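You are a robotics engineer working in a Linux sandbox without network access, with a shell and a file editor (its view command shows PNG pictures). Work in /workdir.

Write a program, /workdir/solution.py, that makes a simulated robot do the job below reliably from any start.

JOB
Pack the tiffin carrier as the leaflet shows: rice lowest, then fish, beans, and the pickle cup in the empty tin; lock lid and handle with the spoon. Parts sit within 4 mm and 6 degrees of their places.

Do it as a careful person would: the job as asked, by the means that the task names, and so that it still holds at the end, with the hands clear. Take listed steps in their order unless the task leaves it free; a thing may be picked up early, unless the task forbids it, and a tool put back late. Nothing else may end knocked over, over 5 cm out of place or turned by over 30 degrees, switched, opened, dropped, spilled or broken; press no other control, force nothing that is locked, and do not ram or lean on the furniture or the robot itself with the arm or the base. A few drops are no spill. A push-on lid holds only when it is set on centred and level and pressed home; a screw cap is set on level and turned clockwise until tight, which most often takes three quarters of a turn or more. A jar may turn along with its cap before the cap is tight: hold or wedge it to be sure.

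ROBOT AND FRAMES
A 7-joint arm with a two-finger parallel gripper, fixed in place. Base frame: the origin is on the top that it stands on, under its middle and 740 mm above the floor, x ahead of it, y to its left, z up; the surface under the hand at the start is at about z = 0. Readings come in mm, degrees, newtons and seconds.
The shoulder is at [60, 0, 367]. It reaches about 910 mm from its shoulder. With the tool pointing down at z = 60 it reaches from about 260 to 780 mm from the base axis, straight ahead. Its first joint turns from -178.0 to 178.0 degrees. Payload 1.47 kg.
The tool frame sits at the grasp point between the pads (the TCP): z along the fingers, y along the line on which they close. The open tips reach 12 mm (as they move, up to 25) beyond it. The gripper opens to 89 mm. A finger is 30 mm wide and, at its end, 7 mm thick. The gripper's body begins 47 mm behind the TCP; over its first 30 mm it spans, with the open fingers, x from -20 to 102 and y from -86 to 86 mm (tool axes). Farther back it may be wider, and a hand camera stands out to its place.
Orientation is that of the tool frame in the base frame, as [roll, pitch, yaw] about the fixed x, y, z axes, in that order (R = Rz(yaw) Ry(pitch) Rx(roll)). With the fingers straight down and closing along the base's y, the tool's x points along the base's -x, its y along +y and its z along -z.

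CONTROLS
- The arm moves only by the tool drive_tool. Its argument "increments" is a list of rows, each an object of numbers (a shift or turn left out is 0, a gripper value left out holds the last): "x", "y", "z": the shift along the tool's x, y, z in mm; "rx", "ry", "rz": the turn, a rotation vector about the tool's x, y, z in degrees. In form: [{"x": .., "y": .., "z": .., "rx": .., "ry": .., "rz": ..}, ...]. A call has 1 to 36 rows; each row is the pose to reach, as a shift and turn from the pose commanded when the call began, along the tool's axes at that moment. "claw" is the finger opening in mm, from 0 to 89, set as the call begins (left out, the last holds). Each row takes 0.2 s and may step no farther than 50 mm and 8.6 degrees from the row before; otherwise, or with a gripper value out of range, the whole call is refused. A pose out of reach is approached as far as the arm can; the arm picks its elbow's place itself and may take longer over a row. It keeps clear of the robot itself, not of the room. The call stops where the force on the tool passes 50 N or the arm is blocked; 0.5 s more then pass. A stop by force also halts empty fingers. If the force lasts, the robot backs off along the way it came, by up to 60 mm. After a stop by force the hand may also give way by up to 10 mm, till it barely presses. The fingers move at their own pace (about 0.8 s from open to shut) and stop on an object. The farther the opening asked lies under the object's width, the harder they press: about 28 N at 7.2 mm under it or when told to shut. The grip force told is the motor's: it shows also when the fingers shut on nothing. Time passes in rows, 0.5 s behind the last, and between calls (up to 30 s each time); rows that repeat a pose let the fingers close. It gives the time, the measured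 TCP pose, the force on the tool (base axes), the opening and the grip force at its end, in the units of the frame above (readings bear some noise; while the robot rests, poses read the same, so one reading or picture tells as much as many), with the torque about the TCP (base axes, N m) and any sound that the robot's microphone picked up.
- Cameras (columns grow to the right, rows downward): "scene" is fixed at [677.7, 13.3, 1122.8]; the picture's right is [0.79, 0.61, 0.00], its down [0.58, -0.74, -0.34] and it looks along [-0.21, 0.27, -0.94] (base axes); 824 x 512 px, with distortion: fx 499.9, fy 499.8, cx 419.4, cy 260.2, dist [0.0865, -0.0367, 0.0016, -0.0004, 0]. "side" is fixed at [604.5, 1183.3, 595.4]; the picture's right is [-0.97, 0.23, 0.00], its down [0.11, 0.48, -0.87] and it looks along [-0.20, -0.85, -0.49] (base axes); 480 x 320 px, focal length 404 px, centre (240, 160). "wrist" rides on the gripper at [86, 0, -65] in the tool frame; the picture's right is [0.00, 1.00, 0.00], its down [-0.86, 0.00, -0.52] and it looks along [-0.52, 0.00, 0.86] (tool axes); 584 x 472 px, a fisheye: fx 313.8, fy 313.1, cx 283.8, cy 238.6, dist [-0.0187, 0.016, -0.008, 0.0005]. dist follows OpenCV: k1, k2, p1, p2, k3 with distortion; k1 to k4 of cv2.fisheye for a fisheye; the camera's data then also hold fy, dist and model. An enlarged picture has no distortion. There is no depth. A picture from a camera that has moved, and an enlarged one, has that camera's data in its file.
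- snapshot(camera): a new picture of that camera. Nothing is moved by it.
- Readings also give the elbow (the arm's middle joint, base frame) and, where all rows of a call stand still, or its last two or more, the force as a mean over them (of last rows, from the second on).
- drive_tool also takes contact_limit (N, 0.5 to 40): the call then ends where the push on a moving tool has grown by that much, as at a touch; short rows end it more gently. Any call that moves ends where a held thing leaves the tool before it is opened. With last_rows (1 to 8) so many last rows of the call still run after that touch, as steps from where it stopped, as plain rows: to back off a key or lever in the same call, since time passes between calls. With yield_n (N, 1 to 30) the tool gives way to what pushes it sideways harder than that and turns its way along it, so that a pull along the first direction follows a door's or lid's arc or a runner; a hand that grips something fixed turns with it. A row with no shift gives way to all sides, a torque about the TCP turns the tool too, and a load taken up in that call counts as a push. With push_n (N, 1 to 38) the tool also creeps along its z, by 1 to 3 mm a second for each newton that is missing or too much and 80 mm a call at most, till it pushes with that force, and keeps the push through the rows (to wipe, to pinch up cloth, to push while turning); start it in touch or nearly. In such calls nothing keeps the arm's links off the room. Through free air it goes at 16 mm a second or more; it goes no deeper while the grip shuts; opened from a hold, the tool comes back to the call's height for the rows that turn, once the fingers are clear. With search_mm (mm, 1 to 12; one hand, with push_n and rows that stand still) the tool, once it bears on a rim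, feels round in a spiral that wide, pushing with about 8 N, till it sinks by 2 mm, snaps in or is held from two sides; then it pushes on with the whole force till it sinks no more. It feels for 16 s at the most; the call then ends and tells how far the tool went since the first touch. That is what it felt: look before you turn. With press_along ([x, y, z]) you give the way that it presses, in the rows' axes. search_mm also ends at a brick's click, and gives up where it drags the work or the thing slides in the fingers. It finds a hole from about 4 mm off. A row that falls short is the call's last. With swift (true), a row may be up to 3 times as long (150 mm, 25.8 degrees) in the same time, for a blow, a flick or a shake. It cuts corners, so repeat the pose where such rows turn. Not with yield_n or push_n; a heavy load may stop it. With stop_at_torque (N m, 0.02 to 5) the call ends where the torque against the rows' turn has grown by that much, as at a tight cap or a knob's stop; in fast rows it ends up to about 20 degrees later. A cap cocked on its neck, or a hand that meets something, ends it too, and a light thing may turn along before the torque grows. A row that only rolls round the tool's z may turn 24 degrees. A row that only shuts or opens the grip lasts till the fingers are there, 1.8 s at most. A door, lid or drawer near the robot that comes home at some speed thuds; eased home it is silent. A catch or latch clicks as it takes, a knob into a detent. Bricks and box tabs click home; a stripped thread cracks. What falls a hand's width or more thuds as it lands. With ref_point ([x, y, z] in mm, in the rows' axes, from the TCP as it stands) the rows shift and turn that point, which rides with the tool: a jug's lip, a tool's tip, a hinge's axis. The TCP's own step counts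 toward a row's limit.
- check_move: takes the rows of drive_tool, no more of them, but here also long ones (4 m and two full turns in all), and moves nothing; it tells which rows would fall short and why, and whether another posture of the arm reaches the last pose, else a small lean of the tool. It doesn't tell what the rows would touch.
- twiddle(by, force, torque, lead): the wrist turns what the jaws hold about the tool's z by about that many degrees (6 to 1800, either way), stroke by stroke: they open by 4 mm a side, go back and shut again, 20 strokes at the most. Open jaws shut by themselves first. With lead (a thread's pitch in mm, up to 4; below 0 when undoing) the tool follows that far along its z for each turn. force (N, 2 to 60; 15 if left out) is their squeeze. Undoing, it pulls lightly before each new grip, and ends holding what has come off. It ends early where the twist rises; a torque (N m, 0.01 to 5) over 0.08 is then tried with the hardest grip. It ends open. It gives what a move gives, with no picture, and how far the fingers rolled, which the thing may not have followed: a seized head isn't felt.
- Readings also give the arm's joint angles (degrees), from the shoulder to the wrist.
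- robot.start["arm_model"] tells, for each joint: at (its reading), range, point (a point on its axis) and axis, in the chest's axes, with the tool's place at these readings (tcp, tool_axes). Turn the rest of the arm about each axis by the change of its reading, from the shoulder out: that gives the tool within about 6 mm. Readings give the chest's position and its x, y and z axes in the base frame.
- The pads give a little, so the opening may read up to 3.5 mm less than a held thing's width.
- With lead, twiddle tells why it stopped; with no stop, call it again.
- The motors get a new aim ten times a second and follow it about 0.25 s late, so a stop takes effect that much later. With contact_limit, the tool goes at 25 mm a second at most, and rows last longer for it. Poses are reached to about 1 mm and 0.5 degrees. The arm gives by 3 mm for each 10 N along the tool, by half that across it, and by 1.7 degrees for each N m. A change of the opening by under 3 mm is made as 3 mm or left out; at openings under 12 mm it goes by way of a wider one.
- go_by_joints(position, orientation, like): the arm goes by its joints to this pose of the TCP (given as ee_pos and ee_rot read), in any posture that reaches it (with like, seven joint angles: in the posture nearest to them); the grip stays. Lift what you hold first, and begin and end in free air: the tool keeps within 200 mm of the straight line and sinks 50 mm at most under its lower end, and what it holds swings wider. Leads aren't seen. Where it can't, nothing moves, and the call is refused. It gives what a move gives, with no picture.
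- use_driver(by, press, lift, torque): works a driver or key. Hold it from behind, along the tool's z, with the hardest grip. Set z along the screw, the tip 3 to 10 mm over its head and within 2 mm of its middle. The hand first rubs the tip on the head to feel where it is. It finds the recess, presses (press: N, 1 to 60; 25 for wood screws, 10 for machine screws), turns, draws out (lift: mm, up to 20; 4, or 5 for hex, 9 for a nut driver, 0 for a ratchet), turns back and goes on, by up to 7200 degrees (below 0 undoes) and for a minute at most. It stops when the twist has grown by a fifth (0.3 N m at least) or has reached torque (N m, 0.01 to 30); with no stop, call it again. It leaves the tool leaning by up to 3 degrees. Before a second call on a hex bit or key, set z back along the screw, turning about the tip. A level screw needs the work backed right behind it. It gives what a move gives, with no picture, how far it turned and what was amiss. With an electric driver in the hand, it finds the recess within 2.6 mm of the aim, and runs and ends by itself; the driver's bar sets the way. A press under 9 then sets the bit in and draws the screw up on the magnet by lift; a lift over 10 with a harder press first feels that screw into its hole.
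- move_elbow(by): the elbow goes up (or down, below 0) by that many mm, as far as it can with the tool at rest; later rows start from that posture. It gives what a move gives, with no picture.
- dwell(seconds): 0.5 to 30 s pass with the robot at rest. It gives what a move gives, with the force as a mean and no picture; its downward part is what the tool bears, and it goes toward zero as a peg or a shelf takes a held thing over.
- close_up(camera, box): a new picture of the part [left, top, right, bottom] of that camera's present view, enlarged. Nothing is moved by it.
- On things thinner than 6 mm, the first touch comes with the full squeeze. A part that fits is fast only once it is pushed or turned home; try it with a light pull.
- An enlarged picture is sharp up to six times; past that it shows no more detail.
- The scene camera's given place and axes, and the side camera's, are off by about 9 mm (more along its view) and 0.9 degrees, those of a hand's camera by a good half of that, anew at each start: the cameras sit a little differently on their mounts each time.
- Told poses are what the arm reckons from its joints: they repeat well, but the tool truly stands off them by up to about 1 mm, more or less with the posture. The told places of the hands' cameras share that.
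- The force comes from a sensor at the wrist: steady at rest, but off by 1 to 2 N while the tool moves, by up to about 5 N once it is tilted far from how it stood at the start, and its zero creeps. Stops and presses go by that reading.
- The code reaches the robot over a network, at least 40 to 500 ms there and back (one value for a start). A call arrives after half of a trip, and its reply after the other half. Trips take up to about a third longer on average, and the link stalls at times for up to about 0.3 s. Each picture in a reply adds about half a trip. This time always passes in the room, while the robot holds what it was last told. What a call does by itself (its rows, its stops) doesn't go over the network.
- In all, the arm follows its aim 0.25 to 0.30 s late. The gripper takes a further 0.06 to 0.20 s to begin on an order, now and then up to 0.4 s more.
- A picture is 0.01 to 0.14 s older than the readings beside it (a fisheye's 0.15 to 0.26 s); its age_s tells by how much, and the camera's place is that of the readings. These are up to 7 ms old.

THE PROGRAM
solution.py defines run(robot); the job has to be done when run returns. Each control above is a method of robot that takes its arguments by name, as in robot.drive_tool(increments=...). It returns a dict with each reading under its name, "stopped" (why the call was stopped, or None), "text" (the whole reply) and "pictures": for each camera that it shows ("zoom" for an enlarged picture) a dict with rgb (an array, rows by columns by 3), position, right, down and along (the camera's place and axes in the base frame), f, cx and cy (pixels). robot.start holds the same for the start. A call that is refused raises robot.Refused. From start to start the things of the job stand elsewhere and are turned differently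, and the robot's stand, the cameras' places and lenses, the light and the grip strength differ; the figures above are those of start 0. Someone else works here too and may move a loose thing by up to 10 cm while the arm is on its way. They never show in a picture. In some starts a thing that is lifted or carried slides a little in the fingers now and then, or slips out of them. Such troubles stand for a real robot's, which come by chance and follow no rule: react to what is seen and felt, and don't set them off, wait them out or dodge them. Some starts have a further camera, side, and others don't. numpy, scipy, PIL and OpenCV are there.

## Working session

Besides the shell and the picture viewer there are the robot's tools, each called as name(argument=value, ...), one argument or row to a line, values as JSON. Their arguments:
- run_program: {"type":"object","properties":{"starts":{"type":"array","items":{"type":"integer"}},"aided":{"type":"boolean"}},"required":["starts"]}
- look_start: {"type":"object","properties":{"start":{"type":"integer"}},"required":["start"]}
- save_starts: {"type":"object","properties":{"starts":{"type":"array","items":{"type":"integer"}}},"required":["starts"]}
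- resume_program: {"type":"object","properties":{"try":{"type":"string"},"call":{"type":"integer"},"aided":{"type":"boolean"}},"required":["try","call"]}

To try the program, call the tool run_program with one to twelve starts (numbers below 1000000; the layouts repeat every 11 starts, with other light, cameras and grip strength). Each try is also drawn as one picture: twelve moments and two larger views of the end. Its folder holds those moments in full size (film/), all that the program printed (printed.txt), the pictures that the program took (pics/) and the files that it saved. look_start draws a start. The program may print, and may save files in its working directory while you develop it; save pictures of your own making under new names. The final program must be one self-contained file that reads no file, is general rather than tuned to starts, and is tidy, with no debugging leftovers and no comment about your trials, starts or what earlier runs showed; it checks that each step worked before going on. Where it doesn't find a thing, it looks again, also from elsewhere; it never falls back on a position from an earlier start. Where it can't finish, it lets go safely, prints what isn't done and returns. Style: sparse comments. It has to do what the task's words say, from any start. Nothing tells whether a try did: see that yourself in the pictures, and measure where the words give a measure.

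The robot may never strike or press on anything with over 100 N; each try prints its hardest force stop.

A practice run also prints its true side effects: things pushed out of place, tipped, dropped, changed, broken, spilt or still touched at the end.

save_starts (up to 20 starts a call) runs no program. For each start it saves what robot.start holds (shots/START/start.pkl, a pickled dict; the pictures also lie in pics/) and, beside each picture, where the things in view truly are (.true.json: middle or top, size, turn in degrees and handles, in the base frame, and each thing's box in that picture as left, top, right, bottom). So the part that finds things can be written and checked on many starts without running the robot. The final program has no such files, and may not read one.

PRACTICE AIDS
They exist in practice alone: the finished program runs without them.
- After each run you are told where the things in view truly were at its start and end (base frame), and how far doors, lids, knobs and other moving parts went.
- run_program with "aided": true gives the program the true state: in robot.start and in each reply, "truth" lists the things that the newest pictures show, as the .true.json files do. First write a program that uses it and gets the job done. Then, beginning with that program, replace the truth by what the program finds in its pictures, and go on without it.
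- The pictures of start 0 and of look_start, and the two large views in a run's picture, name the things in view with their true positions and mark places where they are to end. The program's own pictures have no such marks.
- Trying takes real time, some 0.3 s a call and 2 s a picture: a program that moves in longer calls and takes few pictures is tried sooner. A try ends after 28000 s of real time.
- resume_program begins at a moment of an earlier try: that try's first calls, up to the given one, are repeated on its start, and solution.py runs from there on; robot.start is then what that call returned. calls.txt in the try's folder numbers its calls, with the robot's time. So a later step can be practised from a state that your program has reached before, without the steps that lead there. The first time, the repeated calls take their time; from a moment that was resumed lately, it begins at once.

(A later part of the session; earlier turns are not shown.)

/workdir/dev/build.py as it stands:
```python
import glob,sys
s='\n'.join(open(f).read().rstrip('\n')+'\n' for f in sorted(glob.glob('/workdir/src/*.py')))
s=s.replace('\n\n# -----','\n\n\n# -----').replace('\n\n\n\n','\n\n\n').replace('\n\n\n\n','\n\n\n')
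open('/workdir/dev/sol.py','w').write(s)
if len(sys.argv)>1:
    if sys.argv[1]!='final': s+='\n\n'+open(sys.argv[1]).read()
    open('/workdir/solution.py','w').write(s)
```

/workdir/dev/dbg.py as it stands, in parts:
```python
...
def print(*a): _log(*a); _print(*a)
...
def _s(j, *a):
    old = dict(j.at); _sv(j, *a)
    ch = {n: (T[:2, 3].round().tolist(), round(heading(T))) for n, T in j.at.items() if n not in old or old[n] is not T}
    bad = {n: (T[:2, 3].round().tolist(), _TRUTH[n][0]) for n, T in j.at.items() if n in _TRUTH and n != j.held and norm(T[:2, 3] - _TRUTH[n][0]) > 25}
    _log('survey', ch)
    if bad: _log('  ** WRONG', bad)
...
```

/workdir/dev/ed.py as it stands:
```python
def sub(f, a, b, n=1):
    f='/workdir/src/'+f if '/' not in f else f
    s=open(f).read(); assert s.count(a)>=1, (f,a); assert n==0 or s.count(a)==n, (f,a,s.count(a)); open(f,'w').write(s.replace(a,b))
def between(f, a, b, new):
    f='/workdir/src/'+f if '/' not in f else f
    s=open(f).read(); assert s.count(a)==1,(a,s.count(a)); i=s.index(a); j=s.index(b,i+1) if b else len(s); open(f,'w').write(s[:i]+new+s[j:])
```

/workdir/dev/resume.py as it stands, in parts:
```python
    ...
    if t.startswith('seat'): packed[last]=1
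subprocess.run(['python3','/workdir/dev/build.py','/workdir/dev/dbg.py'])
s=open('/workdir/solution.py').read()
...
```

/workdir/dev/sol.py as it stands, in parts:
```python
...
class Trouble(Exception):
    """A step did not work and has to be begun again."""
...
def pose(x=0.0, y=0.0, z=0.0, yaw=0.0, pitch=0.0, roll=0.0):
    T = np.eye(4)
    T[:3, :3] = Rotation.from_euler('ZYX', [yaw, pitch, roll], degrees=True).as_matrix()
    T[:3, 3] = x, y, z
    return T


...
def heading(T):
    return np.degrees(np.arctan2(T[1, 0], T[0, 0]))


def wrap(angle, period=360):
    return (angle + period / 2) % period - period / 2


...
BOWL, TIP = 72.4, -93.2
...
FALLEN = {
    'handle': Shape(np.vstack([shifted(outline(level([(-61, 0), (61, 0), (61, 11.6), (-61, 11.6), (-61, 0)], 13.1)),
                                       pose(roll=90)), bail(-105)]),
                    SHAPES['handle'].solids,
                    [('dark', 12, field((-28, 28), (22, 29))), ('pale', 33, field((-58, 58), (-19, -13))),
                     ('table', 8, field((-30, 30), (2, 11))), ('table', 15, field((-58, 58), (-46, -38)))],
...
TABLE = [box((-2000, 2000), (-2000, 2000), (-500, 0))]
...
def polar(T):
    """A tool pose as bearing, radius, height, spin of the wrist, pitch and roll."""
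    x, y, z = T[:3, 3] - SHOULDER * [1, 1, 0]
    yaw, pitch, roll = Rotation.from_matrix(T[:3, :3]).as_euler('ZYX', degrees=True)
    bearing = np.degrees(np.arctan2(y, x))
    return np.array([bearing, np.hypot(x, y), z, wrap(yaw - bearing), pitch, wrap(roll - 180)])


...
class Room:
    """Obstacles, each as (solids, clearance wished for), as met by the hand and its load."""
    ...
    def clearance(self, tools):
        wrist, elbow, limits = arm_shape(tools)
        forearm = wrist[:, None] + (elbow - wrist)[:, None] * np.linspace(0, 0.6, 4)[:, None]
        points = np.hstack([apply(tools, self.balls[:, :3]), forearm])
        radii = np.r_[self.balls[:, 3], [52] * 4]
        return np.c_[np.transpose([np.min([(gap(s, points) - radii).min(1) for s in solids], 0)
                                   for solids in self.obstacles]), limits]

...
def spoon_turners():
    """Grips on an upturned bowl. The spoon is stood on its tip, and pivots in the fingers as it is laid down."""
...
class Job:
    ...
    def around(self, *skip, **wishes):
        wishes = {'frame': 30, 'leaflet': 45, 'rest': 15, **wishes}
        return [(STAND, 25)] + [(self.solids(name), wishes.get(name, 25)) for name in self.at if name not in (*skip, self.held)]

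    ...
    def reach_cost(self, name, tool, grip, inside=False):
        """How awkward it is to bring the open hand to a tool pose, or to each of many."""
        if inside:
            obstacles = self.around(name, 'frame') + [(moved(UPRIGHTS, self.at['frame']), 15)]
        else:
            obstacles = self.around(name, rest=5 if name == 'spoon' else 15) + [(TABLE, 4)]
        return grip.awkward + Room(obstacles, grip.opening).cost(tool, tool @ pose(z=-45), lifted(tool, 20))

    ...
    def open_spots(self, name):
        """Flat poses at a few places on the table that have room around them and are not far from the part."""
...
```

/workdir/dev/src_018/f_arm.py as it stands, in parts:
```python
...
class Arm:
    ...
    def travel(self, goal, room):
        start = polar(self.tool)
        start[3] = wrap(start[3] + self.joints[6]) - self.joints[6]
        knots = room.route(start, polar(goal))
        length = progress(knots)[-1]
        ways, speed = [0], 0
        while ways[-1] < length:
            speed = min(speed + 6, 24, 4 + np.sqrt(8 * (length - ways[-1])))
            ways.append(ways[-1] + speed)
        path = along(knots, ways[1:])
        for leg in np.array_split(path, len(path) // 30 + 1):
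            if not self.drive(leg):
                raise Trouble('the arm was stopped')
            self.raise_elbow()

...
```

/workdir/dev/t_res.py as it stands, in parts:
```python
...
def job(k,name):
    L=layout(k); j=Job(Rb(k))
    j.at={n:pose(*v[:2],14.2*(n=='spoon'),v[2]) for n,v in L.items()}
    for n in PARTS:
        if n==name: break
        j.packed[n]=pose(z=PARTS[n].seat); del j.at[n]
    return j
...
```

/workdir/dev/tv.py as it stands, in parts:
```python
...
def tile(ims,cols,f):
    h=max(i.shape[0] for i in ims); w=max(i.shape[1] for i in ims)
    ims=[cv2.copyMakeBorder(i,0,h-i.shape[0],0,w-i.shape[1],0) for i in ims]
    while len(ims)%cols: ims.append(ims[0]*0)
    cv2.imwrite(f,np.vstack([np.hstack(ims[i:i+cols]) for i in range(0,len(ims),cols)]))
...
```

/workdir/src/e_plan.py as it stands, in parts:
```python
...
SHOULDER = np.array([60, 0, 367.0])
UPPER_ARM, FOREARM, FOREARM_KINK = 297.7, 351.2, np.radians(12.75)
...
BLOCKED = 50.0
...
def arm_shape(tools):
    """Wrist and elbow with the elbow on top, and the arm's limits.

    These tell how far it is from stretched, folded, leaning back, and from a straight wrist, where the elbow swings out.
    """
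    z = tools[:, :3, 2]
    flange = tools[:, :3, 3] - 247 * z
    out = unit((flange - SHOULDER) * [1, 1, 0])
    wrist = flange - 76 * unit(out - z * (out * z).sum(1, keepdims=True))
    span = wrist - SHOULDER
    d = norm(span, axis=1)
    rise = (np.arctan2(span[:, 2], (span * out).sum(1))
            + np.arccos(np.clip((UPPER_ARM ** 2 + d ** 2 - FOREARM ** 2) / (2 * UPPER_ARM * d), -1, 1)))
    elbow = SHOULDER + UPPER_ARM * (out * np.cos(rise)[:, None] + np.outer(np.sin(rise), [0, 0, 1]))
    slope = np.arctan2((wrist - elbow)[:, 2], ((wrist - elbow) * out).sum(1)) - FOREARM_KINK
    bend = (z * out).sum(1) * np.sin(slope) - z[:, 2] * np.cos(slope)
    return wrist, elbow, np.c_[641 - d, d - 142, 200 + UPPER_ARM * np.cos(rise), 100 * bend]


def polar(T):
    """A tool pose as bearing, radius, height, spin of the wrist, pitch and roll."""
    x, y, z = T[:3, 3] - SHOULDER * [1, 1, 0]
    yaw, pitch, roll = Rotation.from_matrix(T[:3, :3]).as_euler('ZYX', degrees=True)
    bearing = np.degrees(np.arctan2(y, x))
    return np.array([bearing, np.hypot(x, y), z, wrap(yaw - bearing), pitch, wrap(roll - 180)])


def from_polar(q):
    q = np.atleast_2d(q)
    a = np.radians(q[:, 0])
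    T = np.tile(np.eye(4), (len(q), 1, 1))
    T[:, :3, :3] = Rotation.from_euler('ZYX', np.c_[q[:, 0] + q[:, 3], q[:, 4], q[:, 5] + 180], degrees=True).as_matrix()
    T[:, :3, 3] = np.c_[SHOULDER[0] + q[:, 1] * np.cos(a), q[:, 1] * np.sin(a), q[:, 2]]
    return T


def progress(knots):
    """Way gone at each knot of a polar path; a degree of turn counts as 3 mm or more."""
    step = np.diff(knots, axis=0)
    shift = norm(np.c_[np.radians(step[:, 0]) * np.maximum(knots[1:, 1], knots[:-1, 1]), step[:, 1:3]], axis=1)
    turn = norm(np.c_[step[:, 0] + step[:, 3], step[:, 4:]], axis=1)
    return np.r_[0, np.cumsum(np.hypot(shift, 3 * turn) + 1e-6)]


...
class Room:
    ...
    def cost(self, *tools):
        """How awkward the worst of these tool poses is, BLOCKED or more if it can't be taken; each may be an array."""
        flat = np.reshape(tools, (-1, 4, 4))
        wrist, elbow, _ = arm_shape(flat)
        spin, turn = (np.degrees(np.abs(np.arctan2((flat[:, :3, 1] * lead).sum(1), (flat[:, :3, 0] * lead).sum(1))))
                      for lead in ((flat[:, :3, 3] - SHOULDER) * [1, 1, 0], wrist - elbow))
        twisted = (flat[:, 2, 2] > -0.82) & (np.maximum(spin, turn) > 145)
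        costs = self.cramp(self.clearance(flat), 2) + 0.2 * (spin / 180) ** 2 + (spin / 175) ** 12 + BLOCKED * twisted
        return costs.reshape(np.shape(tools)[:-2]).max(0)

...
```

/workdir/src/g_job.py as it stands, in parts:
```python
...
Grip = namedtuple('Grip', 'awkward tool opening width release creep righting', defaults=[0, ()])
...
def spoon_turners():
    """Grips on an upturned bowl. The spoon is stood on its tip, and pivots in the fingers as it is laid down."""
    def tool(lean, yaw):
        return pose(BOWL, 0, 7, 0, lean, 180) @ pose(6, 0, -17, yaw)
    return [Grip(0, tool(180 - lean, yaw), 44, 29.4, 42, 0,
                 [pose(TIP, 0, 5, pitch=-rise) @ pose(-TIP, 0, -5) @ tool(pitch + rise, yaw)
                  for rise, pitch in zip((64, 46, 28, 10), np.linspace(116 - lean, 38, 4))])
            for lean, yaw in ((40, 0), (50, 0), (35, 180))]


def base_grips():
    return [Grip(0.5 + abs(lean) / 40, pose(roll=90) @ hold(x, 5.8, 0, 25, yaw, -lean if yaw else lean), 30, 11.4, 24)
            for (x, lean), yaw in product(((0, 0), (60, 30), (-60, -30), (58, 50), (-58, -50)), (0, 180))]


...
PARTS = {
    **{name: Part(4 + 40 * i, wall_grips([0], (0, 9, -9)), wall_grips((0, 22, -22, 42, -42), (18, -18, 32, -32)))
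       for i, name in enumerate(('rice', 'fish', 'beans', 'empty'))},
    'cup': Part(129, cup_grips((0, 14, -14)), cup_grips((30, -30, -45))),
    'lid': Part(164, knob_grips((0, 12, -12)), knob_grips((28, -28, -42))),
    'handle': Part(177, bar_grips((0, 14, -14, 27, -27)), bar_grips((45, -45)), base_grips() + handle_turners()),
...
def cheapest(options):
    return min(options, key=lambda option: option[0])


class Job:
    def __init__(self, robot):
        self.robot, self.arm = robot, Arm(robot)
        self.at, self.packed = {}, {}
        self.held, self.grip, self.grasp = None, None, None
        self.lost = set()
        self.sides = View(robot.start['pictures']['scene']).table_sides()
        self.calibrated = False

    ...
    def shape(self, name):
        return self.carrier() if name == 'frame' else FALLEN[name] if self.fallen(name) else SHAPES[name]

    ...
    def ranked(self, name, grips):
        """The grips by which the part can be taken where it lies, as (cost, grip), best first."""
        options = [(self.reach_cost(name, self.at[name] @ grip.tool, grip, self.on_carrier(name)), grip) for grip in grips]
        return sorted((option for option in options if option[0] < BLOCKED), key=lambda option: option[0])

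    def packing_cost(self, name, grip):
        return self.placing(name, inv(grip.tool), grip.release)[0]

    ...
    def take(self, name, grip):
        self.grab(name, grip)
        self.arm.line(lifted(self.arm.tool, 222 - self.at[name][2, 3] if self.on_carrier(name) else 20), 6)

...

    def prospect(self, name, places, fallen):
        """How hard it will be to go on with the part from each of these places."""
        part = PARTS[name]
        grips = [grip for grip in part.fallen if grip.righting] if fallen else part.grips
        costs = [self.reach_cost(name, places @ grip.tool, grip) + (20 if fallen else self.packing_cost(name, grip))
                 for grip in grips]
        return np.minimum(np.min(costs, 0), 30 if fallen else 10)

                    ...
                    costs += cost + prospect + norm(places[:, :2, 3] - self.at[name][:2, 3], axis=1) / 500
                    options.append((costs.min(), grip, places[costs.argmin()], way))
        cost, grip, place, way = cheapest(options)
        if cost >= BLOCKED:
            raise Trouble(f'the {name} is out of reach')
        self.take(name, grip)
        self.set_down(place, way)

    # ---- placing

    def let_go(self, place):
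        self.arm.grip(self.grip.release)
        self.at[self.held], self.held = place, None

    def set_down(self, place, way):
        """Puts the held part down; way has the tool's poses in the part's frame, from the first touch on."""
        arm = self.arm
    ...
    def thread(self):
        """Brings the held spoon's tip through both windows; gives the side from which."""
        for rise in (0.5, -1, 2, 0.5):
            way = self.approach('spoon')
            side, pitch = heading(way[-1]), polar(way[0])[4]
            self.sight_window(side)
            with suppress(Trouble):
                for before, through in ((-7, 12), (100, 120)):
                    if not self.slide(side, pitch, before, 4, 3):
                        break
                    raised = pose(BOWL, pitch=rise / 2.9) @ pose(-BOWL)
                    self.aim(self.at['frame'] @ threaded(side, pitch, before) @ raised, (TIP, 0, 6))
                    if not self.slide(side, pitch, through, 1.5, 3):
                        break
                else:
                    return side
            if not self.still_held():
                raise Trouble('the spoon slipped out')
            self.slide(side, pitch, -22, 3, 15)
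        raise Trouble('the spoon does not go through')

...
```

```bash
cd /workdir; python3 - <<'E'
import sys; sys.path.insert(0,'dev')
from ed import *
sub('e_plan.py','''    return wrist, elbow, np.c_[641 - d, d - 142, 200 + UPPER_ARM * np.cos(rise), 100 * bend]''',
'''    askew = np.abs(np.cross(out, z)[:, 2]).clip(0, 0.4)
    return wrist, elbow, np.c_[641 - d, d - 142, 200 + UPPER_ARM * np.cos(rise), 75 + 100 * bend - 210 * askew]''')
sub('e_plan.py','''These tell how far it is from stretched, folded, leaning back, and from a straight wrist, where the elbow swings out.''',
'''These tell how far it is from stretched, folded, leaning back, and from a wrist bent up so that the elbow swings out.''')
E
python3 dev/build.py; cd dev; for m in "move 200" "handleF 88" "spoonF 22 v"; do python3 t_res.py $m | cut -c1-190; done
```

```text
3 lid [ 121. -134.] r 147.0 df 393.0 False the lid is out of reach
7 beans [135. 175.] r 191.0 df 169.0 False the beans is out of reach
4 fish [ 691. -594.] r 866.0 df 406.0 False the fish is out of reach
4 fish [ 747. -570.] r 892.0 df 418.0 False the fish is out of reach
7 beans [130. 161.] r 176.0 df 183.0 False the beans is out of reach
move 195 / 200 [178  22] 23s
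9 handle [231.  86.] r 192.0 df 215.0 False the handle is out of reach
5 handle [375. 123.] r 338.0 df 139.0 False the handle is out of reach
10 handle [223. 148.] r 220.0 df 148.0 False the handle is out of reach
handleF 85 / 88 [ 0 56 32] 96s
0 spoon [219. 340.] r 376.0 df 152.0 True M[r381 s-53 p0/0 > r519 s52 p0/0 z27] R[r562 s47 p34/0 > r620 s79 p-81/0 z0]
1 spoon [ 445. -170.] r 421.0 df 151.0 True M[r413 s-38 p0/0 > r510 s-116 p0/0 z27] R[r544 s56 p34/0 > r528 s104 p-81/0 z0]
2 spoon [378. 263.] r 413.0 df 138.0 False the spoon is out of reach
3 spoon [350. 162.] r 332.0 df 101.0 False M[r336 s63 p0/0 > r539 s-9 p0/0 z7] M[r539 s-9 p0/0 > r539 s-9 p0/0 z7] M[r539 s-9 p0/0 > r539 s-9 p0/0 z7] M[r539 s-9 p0/0 > r539 s-9 p0/0 z7] M[r
4 spoon [ 462. -101.] r 414.0 df 143.0 False M[r424 s6 p0/0 > r449 s4 p0/0 z27] M[r516 s4 p34/0 > r516 s4 p34/0 z27] M[r516 s4 p34/0 > r516 s4 p34/0 z27] M[r516 s4 p34/0 > r516 s4 p34/0 z27]
5 spoon [338. 354.] r 450.0 df 94.0 True M[r422 s108 p0/0 > r459 s-122 p0/0 z27] R[r552 s44 p34/0 > r529 s94 p-81/0 z0]
6 spoon [591. 169.] r 557.0 df 164.0 True M[r555 s-97 p0/0 > r502 s61 p0/0 z27] R[r537 s55 p34/0 > r620 s-79 p-81/0 z0]
7 spoon [ 86. 170.] r 172.0 df 208.0 False the spoon is out of reach
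8 spoon [ 404. -132.] r 369.0 df 79.0 False M[r358 s-102 p20/0 > r291 s-34 p20/0 z7] M[r267 s-38 p0/0 > r269 s-9 p0/0 z7] M[r269 s-9 p0/0 > r269 s-9 p0/0 z7] M[r269 s-9 p0/0 > r269 s-9 p0/0 
9 spoon [ 365. -127.] r 331.0 df 188.0 True M[r330 s-90 p0/0 > r474 s-129 p0/0 z27] R[r520 s44 p34/0 > r620 s79 p-81/0 z0]
10 spoon [499.  17.] r 439.0 df 201.0 True M[r429 s-12 p0/0 > r527 s-113 p0/0 z27] R[r558 s-119 p-40/0 > r530 s-90 p76/0 z0]
0 spoon [310.  66.] r 259.0 df 195.0 True M[r259 s84 p0/0 > r519 s52 p0/0 z27] R[r562 s47 p34/0 > r620 s79 p-81/0 z0]
1 spoon [ 320. -165.] r 308.0 df 191.0 True M[r317 s18 p0/0 > r510 s63 p0/0 z27] R[r544 s56 p34/0 > r528 s104 p-81/0 z0]
2 spoon [506. 248.] r 511.0 df 142.0 False M[r514 s-65 p0/0 > r629 s-4 p0/0 z7] M[r629 s-4 p0/0 > r629 s-4 p0/0 z7] M[r629 s-4 p0/0 > r629 s-4 p0/0 z7] M[r629 s-4 p0/0 > r629 s-4 p0/0 z7] M[
3 spoon [375.  15.] r 315.0 df 107.0 False M[r316 s-84 p0/0 > r299 s4 p0/0 z7] M[r299 s4 p0/0 > r299 s4 p0/0 z7] M[r299 s4 p0/0 > r299 s4 p0/0 z7] M[r299 s4 p0/0 > r299 s4 p0/0 z7] M[r299 s4
4 spoon [535. -52.] r 478.0 df 195.0 False M[r456 s-149 p0/0 > r415 s-174 p0/0 z27] M[r516 s4 p34/0 > r516 s4 p34/0 z27] M[r516 s4 p34/0 > r516 s4 p34/0 z27] M[r516 s4 p34/0 > r516 s4 p34/0 
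5 spoon [419. 369.] r 515.0 df 126.0 True M[r526 s65 p0/0 > r519 s48 p0/0 z27] R[r552 s44 p34/0 > r529 s94 p-81/0 z0]
6 spoon [434. -30.] r 375.0 df 97.0 True M[r435 s-27 p0/0 > r470 s-109 p0/0 z27] R[r537 s55 p34/0 > r620 s-79 p-81/0 z0]
7 spoon [233. 438.] r 471.0 df 133.0 True M[r479 s-29 p0/0 > r388 s37 p0/0 z27] R[r443 s32 p34/0 > r620 s84 p-81/0 z0]
8 spoon [ 396. -246.] r 417.0 df 127.0 False M[r421 s-61 p0/0 > r299 s0 p0/0 z7] M[r299 s0 p0/0 > r299 s0 p0/0 z7] M[r299 s0 p0/0 > r299 s0 p0/0 z7] M[r299 s0 p0/0 > r299 s0 p0/0 z7] M[r299 
9 spoon [515. 252.] r 520.0 df 219.0 True M[r525 s57 p0/0 > r474 s50 p0/0 z27] R[r520 s44 p34/0 > r620 s79 p-81/0 z0]
10 spoon [383.  -3.] r 323.0 df 175.0 True M[r330 s45 p0/0 > r527 s66 p0/0 z27] R[r558 s-119 p-40/0 > r530 s-90 p76/0 z0]
spoonF 13 / 22 [ 0  2 13  0  0  0  7] 29s
```

```bash
cd /workdir/dev; cat > t_x.py <<'E'
from t_res import *
np.set_printoptions(precision=0,suppress=True,linewidth=200)
for k in (2,3,4,8):
    j=job(k,'spoon'); print('L',k,'rest',polar(j.at['rest'])[:4],'frame',polar(j.at['frame'])[:2],[n for n in j.at])
    spots=j.open_spots('spoon')
    for g in spoon_turners():
        fin=np.max([j.reach_cost('spoon',spots@t,g) for t in g.righting],0).min()
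        for yaw in (0,180):
            T=j.at['rest']@pose(yaw=yaw)@pose(13,0,20)@FALLEN['spoon'].lie@g.tool
            R=Room(j.around('spoon',rest=5)+[(TABLE,4)],g.opening)
            print('  ',yaw,polar(T),'cl',R.clearance(np.array([T,T@pose(z=-45)])).min(0),'cost %.0f fin %.0f'%(j.reach_cost('spoon',T,g),fin))
E
python3 t_x.py
```

```text
L 2 rest [ -2. 488.   0.  40.] frame [ 20. 387.] ['frame', 'spoon', 'rest', 'leaflet']
   0 [   4.  562.   38. -146.  -40.    0.] cl [311.  44.  12. 283.  13. -26. 503. 496. 108.] cost 104 fin 0
   180 [-10. 422.  38.  48. -40.   0.] cl [104. 103.  12. 284.  13. 336. 136. 391. -41.] cost 104 fin 0
   0 [   4.  564.   36. -146.  -50.    0.] cl [323.  18.  15. 269.  13. -72. 544. 493.  92.] cost 104 fin 0
   180 [-10. 420.  36.  48. -50.   0.] cl [104. 110.  15. 285.  13. 330. 143. 420. -43.] cost 104 fin 0
   0 [  4. 561.  38.  34.  35.   0.] cl [301.  77.  11. 291.  13.  -2. 482. 494. 116.] cost 51 fin 0
   180 [ -10.  423.   38. -132.   35.    0.] cl [105. 100.  11. 283.  13. 336. 137. 378. -38.] cost 54 fin 0
L 3 rest [  0. 548.   0.  43.] frame [ 16. 387.] ['frame', 'spoon', 'leaflet', 'rest']
   0 [   6.  618.   38. -143.  -40.    0.] cl [330.  24. 319.  12.  13. -76. 553. 495.  99.] cost 104 fin 0
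   180 [ -7. 485.  38.  50. -40.   0.] cl [135.  87. 348.  12.  13. 277. 198. 406. -29.] cost 104 fin 0
   0 [   6.  621.   36. -143.  -50.    0.] cl [ 343.   17.  307.   15.   13. -120.  593.  493.   83.] cost 104 fin 0
   180 [ -8. 483.  36.  51. -50.   0.] cl [139.  91. 346.  15.  13. 274. 201. 429. -34.] cost 104 fin 0
   0 [  6. 617.  38.  37.  35.   0.] cl [323.  29. 324.  11.  13. -53. 533. 495. 108.] cost 54 fin 0
   180 [  -7.  486.   38. -130.   35.    0.] cl [136.  85. 348.  11.  13. 276. 200. 396. -25.] cost 53 fin 0
L 4 rest [-59. 427.   0.   5.] frame [-29. 492.] ['frame', 'spoon', 'rest', 'leaflet']
   0 [ -58.  518.   38. -176.  -40.    0.] cl [302. 143.  12. 370.  13.  -9. 483. 494. 160.] cost 103 fin 0
   180 [-60. 336.  38.   6. -40.   0.] cl [-30. 163.  12. 327.  13. 419.  36. 451. -55.] cost 158 fin 0
   0 [ -58.  521.   36. -176.  -50.    0.] cl [294. 148.  15. 371.  13. -60. 529. 493. 153.] cost 105 fin 0
   180 [-60. 333.  36.   6. -50.   0.] cl [-58. 168.  15. 327.  13. 395.  63. 489. -72.] cost 158 fin 0
   0 [-58. 517.  38.   4.  35.   0.] cl [288. 141.  11. 369.  13.  17. 460. 486. 168.] cost 0 fin 50
   180 [ -60.  337.   38. -174.   35.    0.] cl [-13. 161.  11. 327.  13. 425.  29. 419. -41.] cost 157 fin 50
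L 8 rest [-42. 610.   0.  30.] frame [-20. 448.] ['frame', 'spoon', 'leaflet', 'rest']
   0 [ -39.  691.   38. -153.  -40.    0.] cl [ 359.   59.  285.   12.   13. -163.  639.  495.  117.] cost 104 fin 0
   180 [-47. 533.  38.  35. -40.   0.] cl [143. 127. 272.  12.  13. 257. 210. 418. -47.] cost 104 fin 0
   0 [ -39.  693.   36. -153.  -50.    0.] cl [ 366.   48.  282.   15.   13. -211.  681.  494.  103.] cost 104 fin 0
   180 [-48. 531.  36.  36. -50.   0.] cl [132. 130. 270.  15.  13. 259. 205. 438. -58.] cost 104 fin 0
   0 [-39. 689.  38.  27.  35.   0.] cl [ 354.   65.  284.   11.   13. -139.  617.  496.  124.] cost 54 fin 0
   180 [ -47.  534.   38. -145.   35.    0.] cl [145. 127. 274.  11.  13. 252. 216. 410. -38.] cost 54 fin 0
```

```bash
cd /workdir; python3 - <<'E'
import sys; sys.path.insert(0,'dev')
from ed import *
between('e_plan.py','def polar(T):','def progress(knots):','''def polar(T):
    """Tool poses as bearing, radius, height, spin of the wrist, and the tilt as pitch and roll."""
    x, y, z = (T[..., :3, 3] - SHOULDER * [1, 1, 0]).T
    yaw = np.degrees(np.arctan2(T[..., 1, 0] + T[..., 0, 1], T[..., 0, 0] - T[..., 1, 1]))
    tilt = Rotation.from_euler('z', -yaw, degrees=True) * Rotation.from_matrix(T[..., :3, :3] * [1, -1, -1])
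    roll, pitch, _ = tilt.as_rotvec(degrees=True).T
    bearing = np.degrees(np.arctan2(y, x))
    return np.array([bearing, np.hypot(x, y), z, wrap(yaw - bearing), pitch, roll])


def from_polar(q):
    bearing, radius, height, spin, pitch, roll = np.atleast_2d(q).T
    tilt = Rotation.from_rotvec(np.c_[roll, pitch, 0 * roll], degrees=True)
    T = np.tile(np.eye(4), (len(spin), 1, 1))
    T[:, :3, :3] = (Rotation.from_euler('z', bearing + spin, degrees=True) * tilt).as_matrix() * [1, -1, -1]
    T[:, :3, 3] = np.c_[SHOULDER[0] + radius * np.cos(np.radians(bearing)), radius * np.sin(np.radians(bearing)), height]
    return T


''')
between('e_plan.py','        spin, turn = (np.degrees(np.abs(','        twisted =','''        spin, lead = np.abs(polar(flat)[3]), wrist - elbow
        turn = np.degrees(np.abs(np.arctan2((flat[:, :3, 1] * lead).sum(1), (flat[:, :3, 0] * lead).sum(1))))
''')
sub('g_job.py','side, pitch = heading(way[-1]), polar(way[0])[4]','side, pitch = heading(way[-1]), -np.degrees(np.arcsin(way[0][2, 0]))')
between('g_job.py','    return [Grip(0, tool(180 - lean, yaw), 44','def base_grips','''    return [Grip(abs(lean - 35) / 40, tool(180 - lean, yaw), 44, 29.4, 42, 0,
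                 [pose(TIP, 0, 5, pitch=-rise) @ pose(-TIP, 0, -5) @ tool(pitch + rise, yaw)
                  for rise, pitch in zip((71, 60, 46, 28, 10), np.linspace(109 - lean, 38, 5))])
            for lean, yaw in product((35, 20, 5), (0, 180))]


''')
between('g_job.py','    def prospect(self','    # ---- placing','''    def way_cost(self, name, places, grip, way):
        return np.max([self.reach_cost(name, places @ tool, grip) for tool in way], 0)

    def prospect(self, name, places, spots=None):
        """How hard it will be to pack the part from each of these places, or to right it at one of the spots."""
        if spots is None:
            ends = [(grip, self.packing_cost(name, grip)) for grip in PARTS[name].grips]
        else:
            ends = [(grip, self.way_cost(name, spots, grip, grip.righting).min()) for grip in PARTS[name].fallen if grip.righting]
        return np.min([self.reach_cost(name, places @ grip.tool, grip) + cost for grip, cost in ends], 0).clip(0, 10)

    def rescue(self, name):
        """Moves a part that can't be packed from where it lies to a better place, and rights it if it can."""
        part, fallen, spots = PARTS[name], self.fallen(name), self.open_spots(name)
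        homes = []
        if name == 'spoon' and 'rest' in self.at:
            homes = [self.at['rest'] @ pose(yaw=yaw) @ pose(13, 0, 20 if fallen else 14.2) for yaw in (0, 180)]
        alike = np.array([*spots, *homes]) @ self.shape(name).lie
        prospects = [self.prospect(name, spots), 20 + self.prospect(name, alike, spots)] if fallen else [None, self.prospect(name, alike)]
        options = [(np.inf, None, None, None)]
        for cost, grip in self.ranked(name, part.fallen if fallen else part.grips + part.spare)[:12]:
            for places, way, prospect in zip((spots, alike), (grip.righting, [grip.tool]), prospects):
                if way:
                    tried = sum(np.exp(-norm(places[:, :3] - T[:3], axis=(1, 2)) / 60) for T in [self.at[name], *self.tried])
                    costs = (cost + self.way_cost(name, places, grip, way) + prospect + 2 * tried
                             + norm(places[:, :2, 3] - self.at[name][:2, 3], axis=1) / 500)
                    options.append((costs.min(), grip, places[costs.argmin()], way))
        cost, grip, place, way = cheapest(options)
        if cost >= BLOCKED:
            raise Trouble(f'the {name} is out of reach')
        self.tried.append(place)
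        self.take(name, grip)
        self.set_down(place, way)

''')
sub('g_job.py','        self.lost = set()\n','        self.lost, self.tried = set(), []\n')
E
python3 dev/build.py; cd dev; python3 - <<'E'
from tv import *
q=np.array([20,400,100,50,-100,10.]); print(polar(from_polar(q)[0]), polar(from_polar([q,q])).shape)
E
for m in "move 100" "handleF 44" "spoonF 33 v"; do python3 t_res.py $m | cut -c1-190; done
```

```text
[  20.  400.  100.   50. -100.   10.] (6, 2)
3 lid [ 121. -134.] r 147.0 df 393.0 False the lid is out of reach
7 beans [135. 175.] r 191.0 df 169.0 False the beans is out of reach
4 fish [ 691. -594.] r 866.0 df 406.0 False the fish is out of reach
move 97 / 100 [89 11] 13s
9 handle [231.  86.] r 192.0 df 215.0 False the handle is out of reach
handleF 43 / 44 [ 0 30 14] 49s
0 spoon [219. 340.] r 376.0 df 152.0 True M[r381 s-53 p0/0 > r519 s52 p0/0 z27] R[r562 s47 p34/0 > r620 s-87 p-74/0 z0]
1 spoon [ 445. -170.] r 421.0 df 151.0 True M[r413 s-38 p0/0 > r510 s-116 p0/0 z27] R[r544 s56 p34/0 > r620 s87 p-74/0 z0]
2 spoon [378. 263.] r 413.0 df 138.0 False the spoon is out of reach
3 spoon [350. 162.] r 332.0 df 101.0 True M[r336 s63 p0/0 > r565 s41 p0/0 z27] R[r613 s-142 p-20/0 > r363 s47 p89/0 z0]
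4 spoon [ 462. -101.] r 414.0 df 143.0 True M[r424 s6 p0/0 > r449 s4 p0/0 z27] R[r516 s4 p34/0 > r530 s-87 p-74/0 z0]
5 spoon [338. 354.] r 450.0 df 94.0 True M[r422 s108 p0/0 > r459 s-122 p0/0 z27] R[r552 s44 p34/0 > r528 s92 p-74/0 z0]
6 spoon [591. 169.] r 557.0 df 164.0 True M[r555 s-97 p0/0 > r502 s61 p0/0 z27] R[r537 s55 p34/0 > r624 s-77 p-74/0 z0]
7 spoon [ 86. 170.] r 172.0 df 208.0 False the spoon is out of reach
8 spoon [ 404. -132.] r 369.0 df 79.0 True M[r358 s-102 p19/0 > r565 s-146 p19/0 z27] R[r538 s35 p-20/0 > r333 s-47 p89/0 z0]
9 spoon [ 365. -127.] r 331.0 df 188.0 True M[r330 s-90 p0/0 > r474 s-129 p0/0 z27] R[r520 s44 p34/0 > r620 s-87 p-74/0 z0]
10 spoon [499.  17.] r 439.0 df 201.0 True M[r429 s-12 p0/0 > r511 s71 p0/0 z27] R[r493 s78 p-34/0 > r425 s52 p74/0 z0]
0 spoon [310.  66.] r 259.0 df 195.0 True M[r259 s84 p0/0 > r519 s52 p0/0 z27] R[r562 s47 p34/0 > r620 s-87 p-74/0 z0]
1 spoon [ 320. -165.] r 308.0 df 191.0 True M[r317 s18 p0/0 > r491 s-111 p0/0 z27] R[r470 s75 p-34/0 > r326 s5 p74/0 z0]
2 spoon [506. 248.] r 511.0 df 142.0 True M[r514 s-65 p0/0 > r506 s38 p0/0 z27] R[r556 s-145 p-20/0 > r331 s42 p89/0 z0]
3 spoon [375.  15.] r 315.0 df 107.0 True M[r316 s-84 p0/0 > r565 s41 p0/0 z27] R[r613 s-142 p-20/0 > r363 s47 p89/0 z0]
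4 spoon [535. -52.] r 478.0 df 195.0 True M[r456 s-149 p0/0 > r438 s4 p0/0 z27] R[r341 s6 p-20/0 > r248 s64 p88/0 z0]
5 spoon [419. 369.] r 515.0 df 126.0 True M[r526 s65 p0/0 > r519 s48 p0/0 z27] R[r552 s44 p34/0 > r528 s92 p-74/0 z0]
6 spoon [434. -30.] r 375.0 df 97.0 True M[r435 s-27 p0/0 > r470 s-109 p0/0 z27] R[r537 s55 p34/0 > r624 s-77 p-74/0 z0]
7 spoon [233. 438.] r 471.0 df 133.0 True M[r479 s-29 p0/0 > r388 s37 p0/0 z27] R[r443 s32 p34/0 > r622 s82 p-74/0 z0]
8 spoon [ 396. -246.] r 417.0 df 127.0 True M[r421 s-61 p0/0 > r590 s-148 p0/0 z27] R[r538 s35 p-20/0 > r333 s-47 p89/0 z0]
9 spoon [515. 252.] r 520.0 df 219.0 True M[r525 s57 p0/0 > r474 s50 p0/0 z27] R[r520 s44 p34/0 > r620 s-87 p-74/0 z0]
10 spoon [383.  -3.] r 323.0 df 175.0 True M[r330 s45 p0/0 > r527 s66 p0/0 z27] R[r557 s60 p34/0 > r530 s87 p-74/0 z0]
0 spoon [179. 157.] r 197.0 df 196.0 True M[r269 s20 p20/0 > r470 s-118 p20/0 z27] R[r562 s47 p34/0 > r620 s-87 p-74/0 z0]
1 spoon [520.  45.] r 462.0 df 100.0 True M[r459 s92 p0/0 > r520 s61 p0/0 z27] R[r544 s56 p34/0 > r620 s87 p-74/0 z0]
2 spoon [452. -53.] r 396.0 df 189.0 True M[r397 s-77 p0/0 > r506 s38 p0/0 z27] R[r556 s-145 p-20/0 > r331 s42 p89/0 z0]
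3 spoon [262. -14.] r 202.0 df 208.0 True M[r233 s55 p0/0 > r590 s39 p0/0 z27] R[r488 s49 p-20/0 > r363 s47 p89/0 z0]
4 spoon [437. -63.] r 383.0 df 185.0 True M[r373 s19 p0/0 > r404 s5 p0/0 z27] R[r341 s6 p-20/0 > r248 s64 p88/0 z0]
5 spoon [481. 434.] r 605.0 df 215.0 True M[r603 s97 p0/0 > r506 s50 p0/0 z27] R[r552 s44 p34/0 > r528 s92 p-74/0 z0]
6 spoon [346. -63.] r 293.0 df 174.0 True M[r283 s20 p0/0 > r502 s-118 p0/0 z27] R[r537 s55 p34/0 > r624 s-77 p-74/0 z0]
7 spoon [309. 513.] r 570.0 df 218.0 True M[r561 s29 p0/0 > r388 s-142 p0/0 z27] R[r443 s32 p34/0 > r622 s82 p-74/0 z0]
8 spoon [ 401. -251.] r 423.0 df 127.0 True M[r413 s-6 p0/0 > r590 s31 p0/0 z27] R[r538 s35 p-20/0 > r333 s-47 p89/0 z0]
9 spoon [427. 242.] r 439.0 df 197.0 True M[r464 s4 p0/0 > r453 s-126 p0/0 z27] R[r520 s44 p34/0 > r620 s-87 p-74/0 z0]
10 spoon [284.  80.] r 238.0 df 124.0 True M[r235 s-103 p0/0 > r527 s66 p0/0 z27] R[r557 s60 p34/0 > r530 s87 p-74/0 z0]
spoonF 31 / 33 [ 0  2 31] 55s
```

```bash
cd /workdir; python3 - <<'E'
import sys; sys.path.insert(0,'dev')
from ed import *
sub('f_arm.py','''        for leg in np.array_split(path, len(path) // 30 + 1):''','''        rows = 30 if path[:, 2, 2].max() < -0.8 else 8
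        for leg in np.array_split(path, len(path) // rows + 1):''')
sub('/workdir/dev/dbg.py',"norm(T[:2, 3] - _TRUTH[n][0]) > 25}","norm(T[:2, 3] - _TRUTH[n][0]) > (45 if j.fallen(n) else 25)}")
E
python3 dev/resume.py 018_start12 322
```

```text
(no output)
```

resume_program(
  try="018_start12",
  call=322,
  aided=true,
)

```text
start 12: the program ran to its end; ended at 1168 s after 187 calls; force stops 0; side effects: none; picture: runs/025_start12/film.png
truly, at the start (base frame, mm): carrier frame middle [442.0, -19.0, 106.0], turned -41.0 degrees; rice tin middle [382.0, -203.0, 23.0], turned 146.0 degrees; chilli fish tin middle [682.0, 58.0, 23.0], turned 20.0 degrees; bean tin middle [259.0, -111.0, 23.0], turned 49.0 degrees; empty tin middle [532.0, 160.0, 23.0], turned -66.0 degrees; pickle cup middle [318.0, -296.0, 15.0], turned -68.0 degrees; carrier lid middle [151.0, -312.0, 13.0], turned -131.0 degrees; carrying handle middle [676.0, 308.0, 30.0], turned -178.0 degrees; locking spoon middle [557.0, -99.0, 19.0], turned 53.0 degrees; spoon rest middle [549.0, -109.0, 10.0], turned 53.0 degrees
truly, at the end (base frame, mm): carrier frame middle [442.0, -19.0, 106.0], turned -42.0 degrees; rice tin middle [442.0, -19.0, 27.0], turned 138.0 degrees; chilli fish tin middle [441.0, -20.0, 67.0], turned -42.0 degrees; bean tin middle [442.0, -21.0, 107.0], turned -41.0 degrees; empty tin middle [442.0, -20.0, 147.0], turned -42.0 degrees; carrier lid middle [441.0, -20.0, 177.0], turned -43.0 degrees; carrying handle middle [442.0, -21.0, 207.0], turned -42.0 degrees; locking spoon middle [452.0, -31.0, 190.0], turned -42.0 degrees; leaflet middle [414.0, 316.0, 133.0], turned 45.0 degrees; spoon rest middle [549.0, -109.0, 10.0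], turned 52.0 degrees
The carrier is packed and locked.
```

```bash
cd /workdir; W=200 dev/lg 025 | grep -v 'search\|survey\|measure frame' | head -50; W=200 dev/lg 018_start17 'take spoon' | head -20;  python3 dev/resume.py 018_start17 298
```

```text
[325 0] calib [-4.2 -1.1 -3.7 -2.1 6.9 3.5]
[329 742] ** WRONG {'handle': ([674.0, 308.0], [470.0, 61.0])}
[332 758] measure handle v5 0.11 [691.2 662.6 0.2 87.3] ([470.0, 61.0], -4.0, 159.0, 96)
[339 782] measure handle v10 0.54 [ 481. 90. 23.1 158.4 0.2 -104.4] ([470.0, 61.0], -4.0, 159.0, 96)
[339 782] take handle polar [ 6.3 487.3 42.9 -23.9 29.1 15.1] grip [-72.5 -21.7 5.8 150. 0. 90. ]
[342 792] measure handle v11 0.62 [ 482.5 89.3 18.6 158.1 1. -100.7] ([470.0, 61.0], -4.0, 159.0, 96)
[348 803] set down handle [ 680.5 173. 21.8 120. 0. -105. ] polar [ 9.2 655.5 41.2 -65.1 29.3 15.7] w 12.0
[350 811] ! drive_tool touch row 13 [] [707.3, 104.5, 42.1] F [-0.5, 0.3, 1.2] w 12.0 q [-8. 66. 12. 68. 27. 55. 36.]
[350 811] let go handle [ -48.9 -303. 22.7 -17.7 -0. -105. ] F [-0.5 0.3 1.2] w 12.0 q [-8. 66. 12. 68. 27. 55. 36.]
[359 839] measure handle v16 0.74 [ 679.1 172.8 22.1 120.3 -0.7 -105.8] ([655.0, 158.0], -8.0, 120.0, 105)
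[359 839] take handle polar [ 14.2 587.1 33.9 106. -0.7 -18.8] grip [ 0. -27. 52.4 0. 0. -93. ]
[362 849] measure handle v17 0.78 [ 680.8 171.9 19.2 120.1 0. -104.2] ([655.0, 158.0], -8.0, 120.0, 105)
[367 859] ! drive_tool touch row 10 [] [632.2, 143.8, 28.6] F [-0.4, -0.6, -0.3] w 23.5 q [ -8. 49. 18. 110. -36. 9. -83.]
[369 863] set down handle [ 285.2 -130. 0. -40. 0. 0. ] polar [-32.1 258.5 58.8 -7.9 0. 74. ] w 16.8
[376 883] ! drive_tool touch row 12 [] [279.1, -137.8, 59.8] F [1.1, -2.2, 1.0] w 16.8 q [-77. 44. 2. 137. 54. 73. -90.]
[376 883] let go handle [ 42.4 185.4 3.9 -177.8 0.2 -12.8] F [ 1.1 -2.2 1. ] w 16.8 q [-77. 44. 2. 137. 54. 73. -90.]
[384 895] ** WRONG {'handle': ([406.0, -154.0], [394.0, -189.0])}
[387 911] measure handle v22 0.75 [ 370.7 -208.1 21. -49.2 -0.6 -106.9] ([394.0, -189.0], -8.0, -49.0, 105)
[387 911] take handle polar [-25.6 393.2 31.6 -23.6 -0.6 -19.9] grip [ 0. -27. 52.4 0. 0. -93. ]
[390 921] measure handle v23 0.76 [ 369.6 -207.3 21.3 -50. 0.9 -107.6] ([394.0, -189.0], -8.0, -49.0, 105)
[395 930] ! drive_tool touch row 6 [] [414.1, -171.0, 29.6] F [-0.2, 0.7, 0.5] w 22.7 q [-35. 33. 15. 130. -45. 38. 68.]
[397 934] set down handle [ 235. -303.1 0. -60. 0. 0. ] polar [-61.6 350.1 58.8 1.6 -0. 74. ] w 16.8
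[400 943] move_elbow [-95. 25. 27. 142. 46. 43. -61.]
[402 948] ! drive_tool touch row 12 [] [226.6, -307.4, 59.7] F [1.3, -3.1, 0.0] w 16.8 q [-112. 51. 18. 120. 43. 71. -72.]
[402 948] let go handle [-36. 344.8 3.2 161.6 0.6 -12.9] F [ 1.3 -3.1 0. ] w 16.8 q [-112. 51. 18. 120. 43. 71. -72.]
[408 961] move_elbow [-61. -22. 20. 143. 35. 50. -30.]
[415 984] measure handle v28 0.65 [ 237.9 -300.8 -0. 118.7] ([238.0, -301.0], 0.0, -62.0, 0)
[415 984] take handle polar [-59.4 349.5 60. -1.9 -0. -0. ] grip [ -0. -0. 60. 180. 0. 180.]
[418 992] measure handle v29 0.65 [ 238. -301. -0.1 118.4] ([238.0, -301.0], 0.0, -62.0, 0)
[425 1003] grasp handle v30 0.62 d=1.0 off [ 0.4 -0.1 0.7 -0.1 -0.3 0.2] at [ 238.3 -300.6 19.1 118.3 -0.3 0.2] ([239.0, -301.0], 20.0, -61.0, 0) F [-0.5 0.1 -1.5] w 16.5
[428 1012] grasp handle v32 0.59 d=1.4 off [ 0.1 0.1 1.6 0.3 -0. -0. ] at [380.9 -59.8 236.6 137.8 0.3 -0.7] ([381.0, -60.0], 238.0, -42.0, 1) F [-0.5 0.2 -1.2] w 16.5
[432 1020] grasp handle v33 0.60 d=4.2 off [-1.5 0.6 4. 0.7 1.7 -0.1] at [440.7 -20.3 219.7 137.9 2. -0.6] ([441.0, -20.0], 223.0, -42.0, 1) F [ 0. 0.2 -1.4] w 16.5
[436 1026] grasp handle v34 0.60 d=1.3 off [-1.2 0.7 3. 0.8 1.3 -0.2] at [440.4 -18.8 222. 138. -0.6 -0.2] ([442.0, -20.0], 224.0, -42.0, 2) F [-0.3 0.1 -1. ] w 16.5
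[440 1031] grasp handle v35 0.61 d=0.8 off [-1.4 0.8 3.1 0.8 1.9 -0.2] at [440.7 -19.4 221.4 138. 0.5 -0.3] ([442.0, -20.0], 224.0, -42.0, 1) F [-0.3 -0.1 -1. ] w 16.5
[447 1046] let go handle [ -0.3 0.7 174.5 0.1 0.7 -0.2] F [-1. 0.2 1.4] w 16.5 q [-46. -11. 43. 142. 11. 49. 31.]
[451 1055] move_elbow [-11. -28. 22. 142. -3. 60. 74.]
[453 1055] seat v37 0.68 [-0.8 1.1 -0.1 0.4 -0.4 -0.3]
[460 1073] measure spoon v42 0.88 [555.4 -99.5 12.9 52.6 -0.3 0. ] ([557.0, -99.0], 15.0, 53.0, 0)
[462 1073] measure rest v44 0.67 [ 548.6 -109. -0.2 52.6] ([549.0, -109.0], 0.0, 53.0, 0)
[462 1073] take spoon polar [ -4.1 543. 33.7 56.7 14.7 0. ] grip [ 76. 0. 20.5 0. 15. 180. ]
[465 1085] measure spoon v45 0.84 [ 554.6 -100.5 13.8 52.5 0.1 0.1] ([557.0, -99.0], 15.0, 53.0, 0)
[472 1096] grasp spoon v46 0.78 d=1.2 off [-0.6 -0.1 0.4 0.1 -0. 0.3] at [ 553.7 -100.3 33.6 51.9 0.2 0.1] ([556.0, -99.0], 35.0, 52.0, 0) F [-0.3 -0.1 -1. ] w 28.8
[475 1105] grasp spoon v48 0.77 d=9.6 off [-1.3 0.3 0.2 0. 3.4 0.3] at [532.3 45.1 228.7 -41.6 -3.2 -0.2] ([534.0, 44.0], 224.0, -42.0, 3) F [-0.7 0.6 0.1] w 28.8
[480 1116] grasp spoon v49 0.84 d=0.3 off [-1.4 0.2 0.3 0.1 3.3 0.3] at [ 568.3 -132.3 187.5 -42.2 0.1 0.1] ([570.0, -134.0], 188.0, -42.0, 0) F [-0.4 0.3 0.2] w 28.8
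[484 1121] window v50 0.68 [441.3 -19.2 -0.8 138. ] polar [-18. 594. 207.6 -23.9 18.4 0.1]
[489 1127] grasp spoon v51 0.83 d=0.9 off [-1.1 0.5 0.3 0.1 3.6 0.3] at [ 557. -122.9 186.7 -42.2 0.2 -0.5] ([559.0, -125.0], 188.0, -42.0, 0) F [-0.4 0.3 0. ] w 28.8
[498 1145] grasp spoon v52 0.71 d=1.1 off [-0.8 0.2 -0.2 0. 4. 0.3] at [477.4 -51.5 186.9 -42.2 0. -0.1] ([479.0, -53.0], 188.0, -42.0, 0) F [-0.3 0.5 0. ] w 28.8
[504 1158] let go spoon [-13.5 1.2 186.6 179.7 0. -0.1] F [-0.3 0.5 -0.1] w 28.8 q [ 20. 23. -38. 112. 23. 70. 12.]
[509 1167] seat v54 0.75 [ 1. -1.3 -0. 0. 0.2 -0.3]
[509 1167] The carrier is packed and locked.
[269 695] take spoon polar [ -0.8 534.1 34.4 56. 7.8 -0.2] grip [ 74.3 0. 20.9 0. 8. 180. ]
[272 710] move_elbow [ 22. 40. -22. 107. 12. 40. -60.]
[273 710] measure spoon v102 0.83 [551.9 -69.1 13.8 55.2 0.1 -0.1] ([553.0, -68.0], 15.0, 55.0, 0)
[280 723] grasp spoon v103 0.79 d=1.5 off [ 0.2 0.1 -0.2 -0. -0.3 0.4] at [551.7 -68.7 33.7 54.8 0.2 0.1] ([553.0, -67.0], 35.0, 55.0, 0) F [ 0.1 0.1 -0.6] w 28.8
[282 733] measure frame v104 0.62 [470.1 60.6 -0.7 156.2] ([469.0, 60.0], 0.0, -24.0, 0)
[283 733] grasp spoon v105 0.76 d=1.1 off [ 0.4 0.3 0.1 -0. -0.1 0.4] at [516.1 203.3 202.1 -23.7 -0. 0.1] ([518.0, 203.0], 203.0, -24.0, 0) F [ 0.2 0. -0.5] w 28.8
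[284 739] ! drive_tool stopped in row 9: the held thing left the tool [] [667.7, 55.1, 227.5] F [0.2, -0.2, -0.3] w 0.0 q [ 23. 42. -28. 77. 22. 74. 17.]
[284 739] Trouble: the arm was stopped.
[284 739] let go spoon [-109.1 -76.8 206.4 178. -0. -0.2] F [ 0.2 -0.2 -0.3] q [ 23. 42. -28. 77. 22. 74. 17.]
[288 747] measure frame v106 0.66 [468.5 59.2 -0.2 156.2] ([469.0, 60.0], 0.0, -24.0, 0)
[290 747] search v107 fisheye spoon 0.86 rest 0.91 leaflet 0.04
[290 747] search v108 radial spoon 0.92 rest 0.49 leaflet 0.51
[290 747] survey {'frame': ([469.0, 59.0], 156), 'spoon': ([650.0, 44.0], 160)}
[292 762] search v109 fisheye spoon 0.86
[293 762] measure spoon v110 0.55 [651.9 50.2 -7.9 160.6 -4. 0.3] ([650.0, 51.0], 0.0, 160.0, 180)
[294 762] search v111 fisheye rest 0.59
[295 762] measure rest v112 0.76 [546.2 -78.1 -0.2 55.1] ([546.0, -78.0], 0.0, 55.0, 0)
[297 772] search v113 fisheye rest 0.89
[298 772] measure rest v114 0.85 [545.7 -78. -0.3 55.1] ([546.0, -78.0], 0.0, 55.0, 0)
[298 772] Trouble: the spoon is out of reach.
```

resume_program(
  try="018_start17",
  call=298,
  aided=true,
)

```text
start 17: the program ran to its end; ended at 2123 s after 390 calls; force stops 0; side effects: none; picture: runs/026_start17/film.png
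truly, at the start (base frame, mm): carrier frame middle [469.0, 60.0, 106.0], turned -24.0 degrees; rice tin middle [403.0, -206.0, 23.0], turned -120.0 degrees; chilli fish tin middle [659.0, 136.0, 23.0], turned 75.0 degrees; bean tin middle [281.0, -44.0, 23.0], turned 52.0 degrees; empty tin middle [552.0, 250.0, 23.0], turned 32.0 degrees; pickle cup middle [215.0, -336.0, 15.0], turned 119.0 degrees; carrier lid middle [131.0, -180.0, 13.0], turned 55.0 degrees; carrying handle middle [727.0, 319.0, 30.0], turned -13.0 degrees; locking spoon middle [553.0, -68.0, 19.0], turned 55.0 degrees; leaflet middle [259.0, 329.0, 133.0], turned 62.0 degrees; spoon rest middle [546.0, -78.0, 10.0], turned 55.0 degrees
truly, at the end (base frame, mm): carrier frame middle [469.0, 60.0, 106.0], turned -24.0 degrees; rice tin middle [469.0, 60.0, 27.0], turned -24.0 degrees; chilli fish tin middle [470.0, 59.0, 67.0], turned -24.0 degrees; bean tin middle [469.0, 59.0, 107.0], turned -24.0 degrees; empty tin middle [470.0, 60.0, 147.0], turned -24.0 degrees; carrier lid middle [470.0, 60.0, 177.0], turned 156.0 degrees; carrying handle middle [469.0, 61.0, 207.0], turned -23.0 degrees; locking spoon middle [-224.0, -197.0, 2.0], turned 128.0 degrees; small pickle crock middle [-311.0, 28.0, 60.0], turned 45.0 degrees; steel canister middle [-580.0, -240.0, 68.0], turned 31.0 degrees
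Trouble: the arm was stopped.
Trouble: the spoon is not to be seen.
Trouble: the spoon is not to be seen.
Trouble: the spoon is not to be seen.
Trouble: the spoon is not to be seen.
Trouble: the spoon is not to be seen.
Trouble: the spoon is not to be seen.
Trouble: the spoon is not to be seen.
Not done (the spoon is not to be seen): spoon
```

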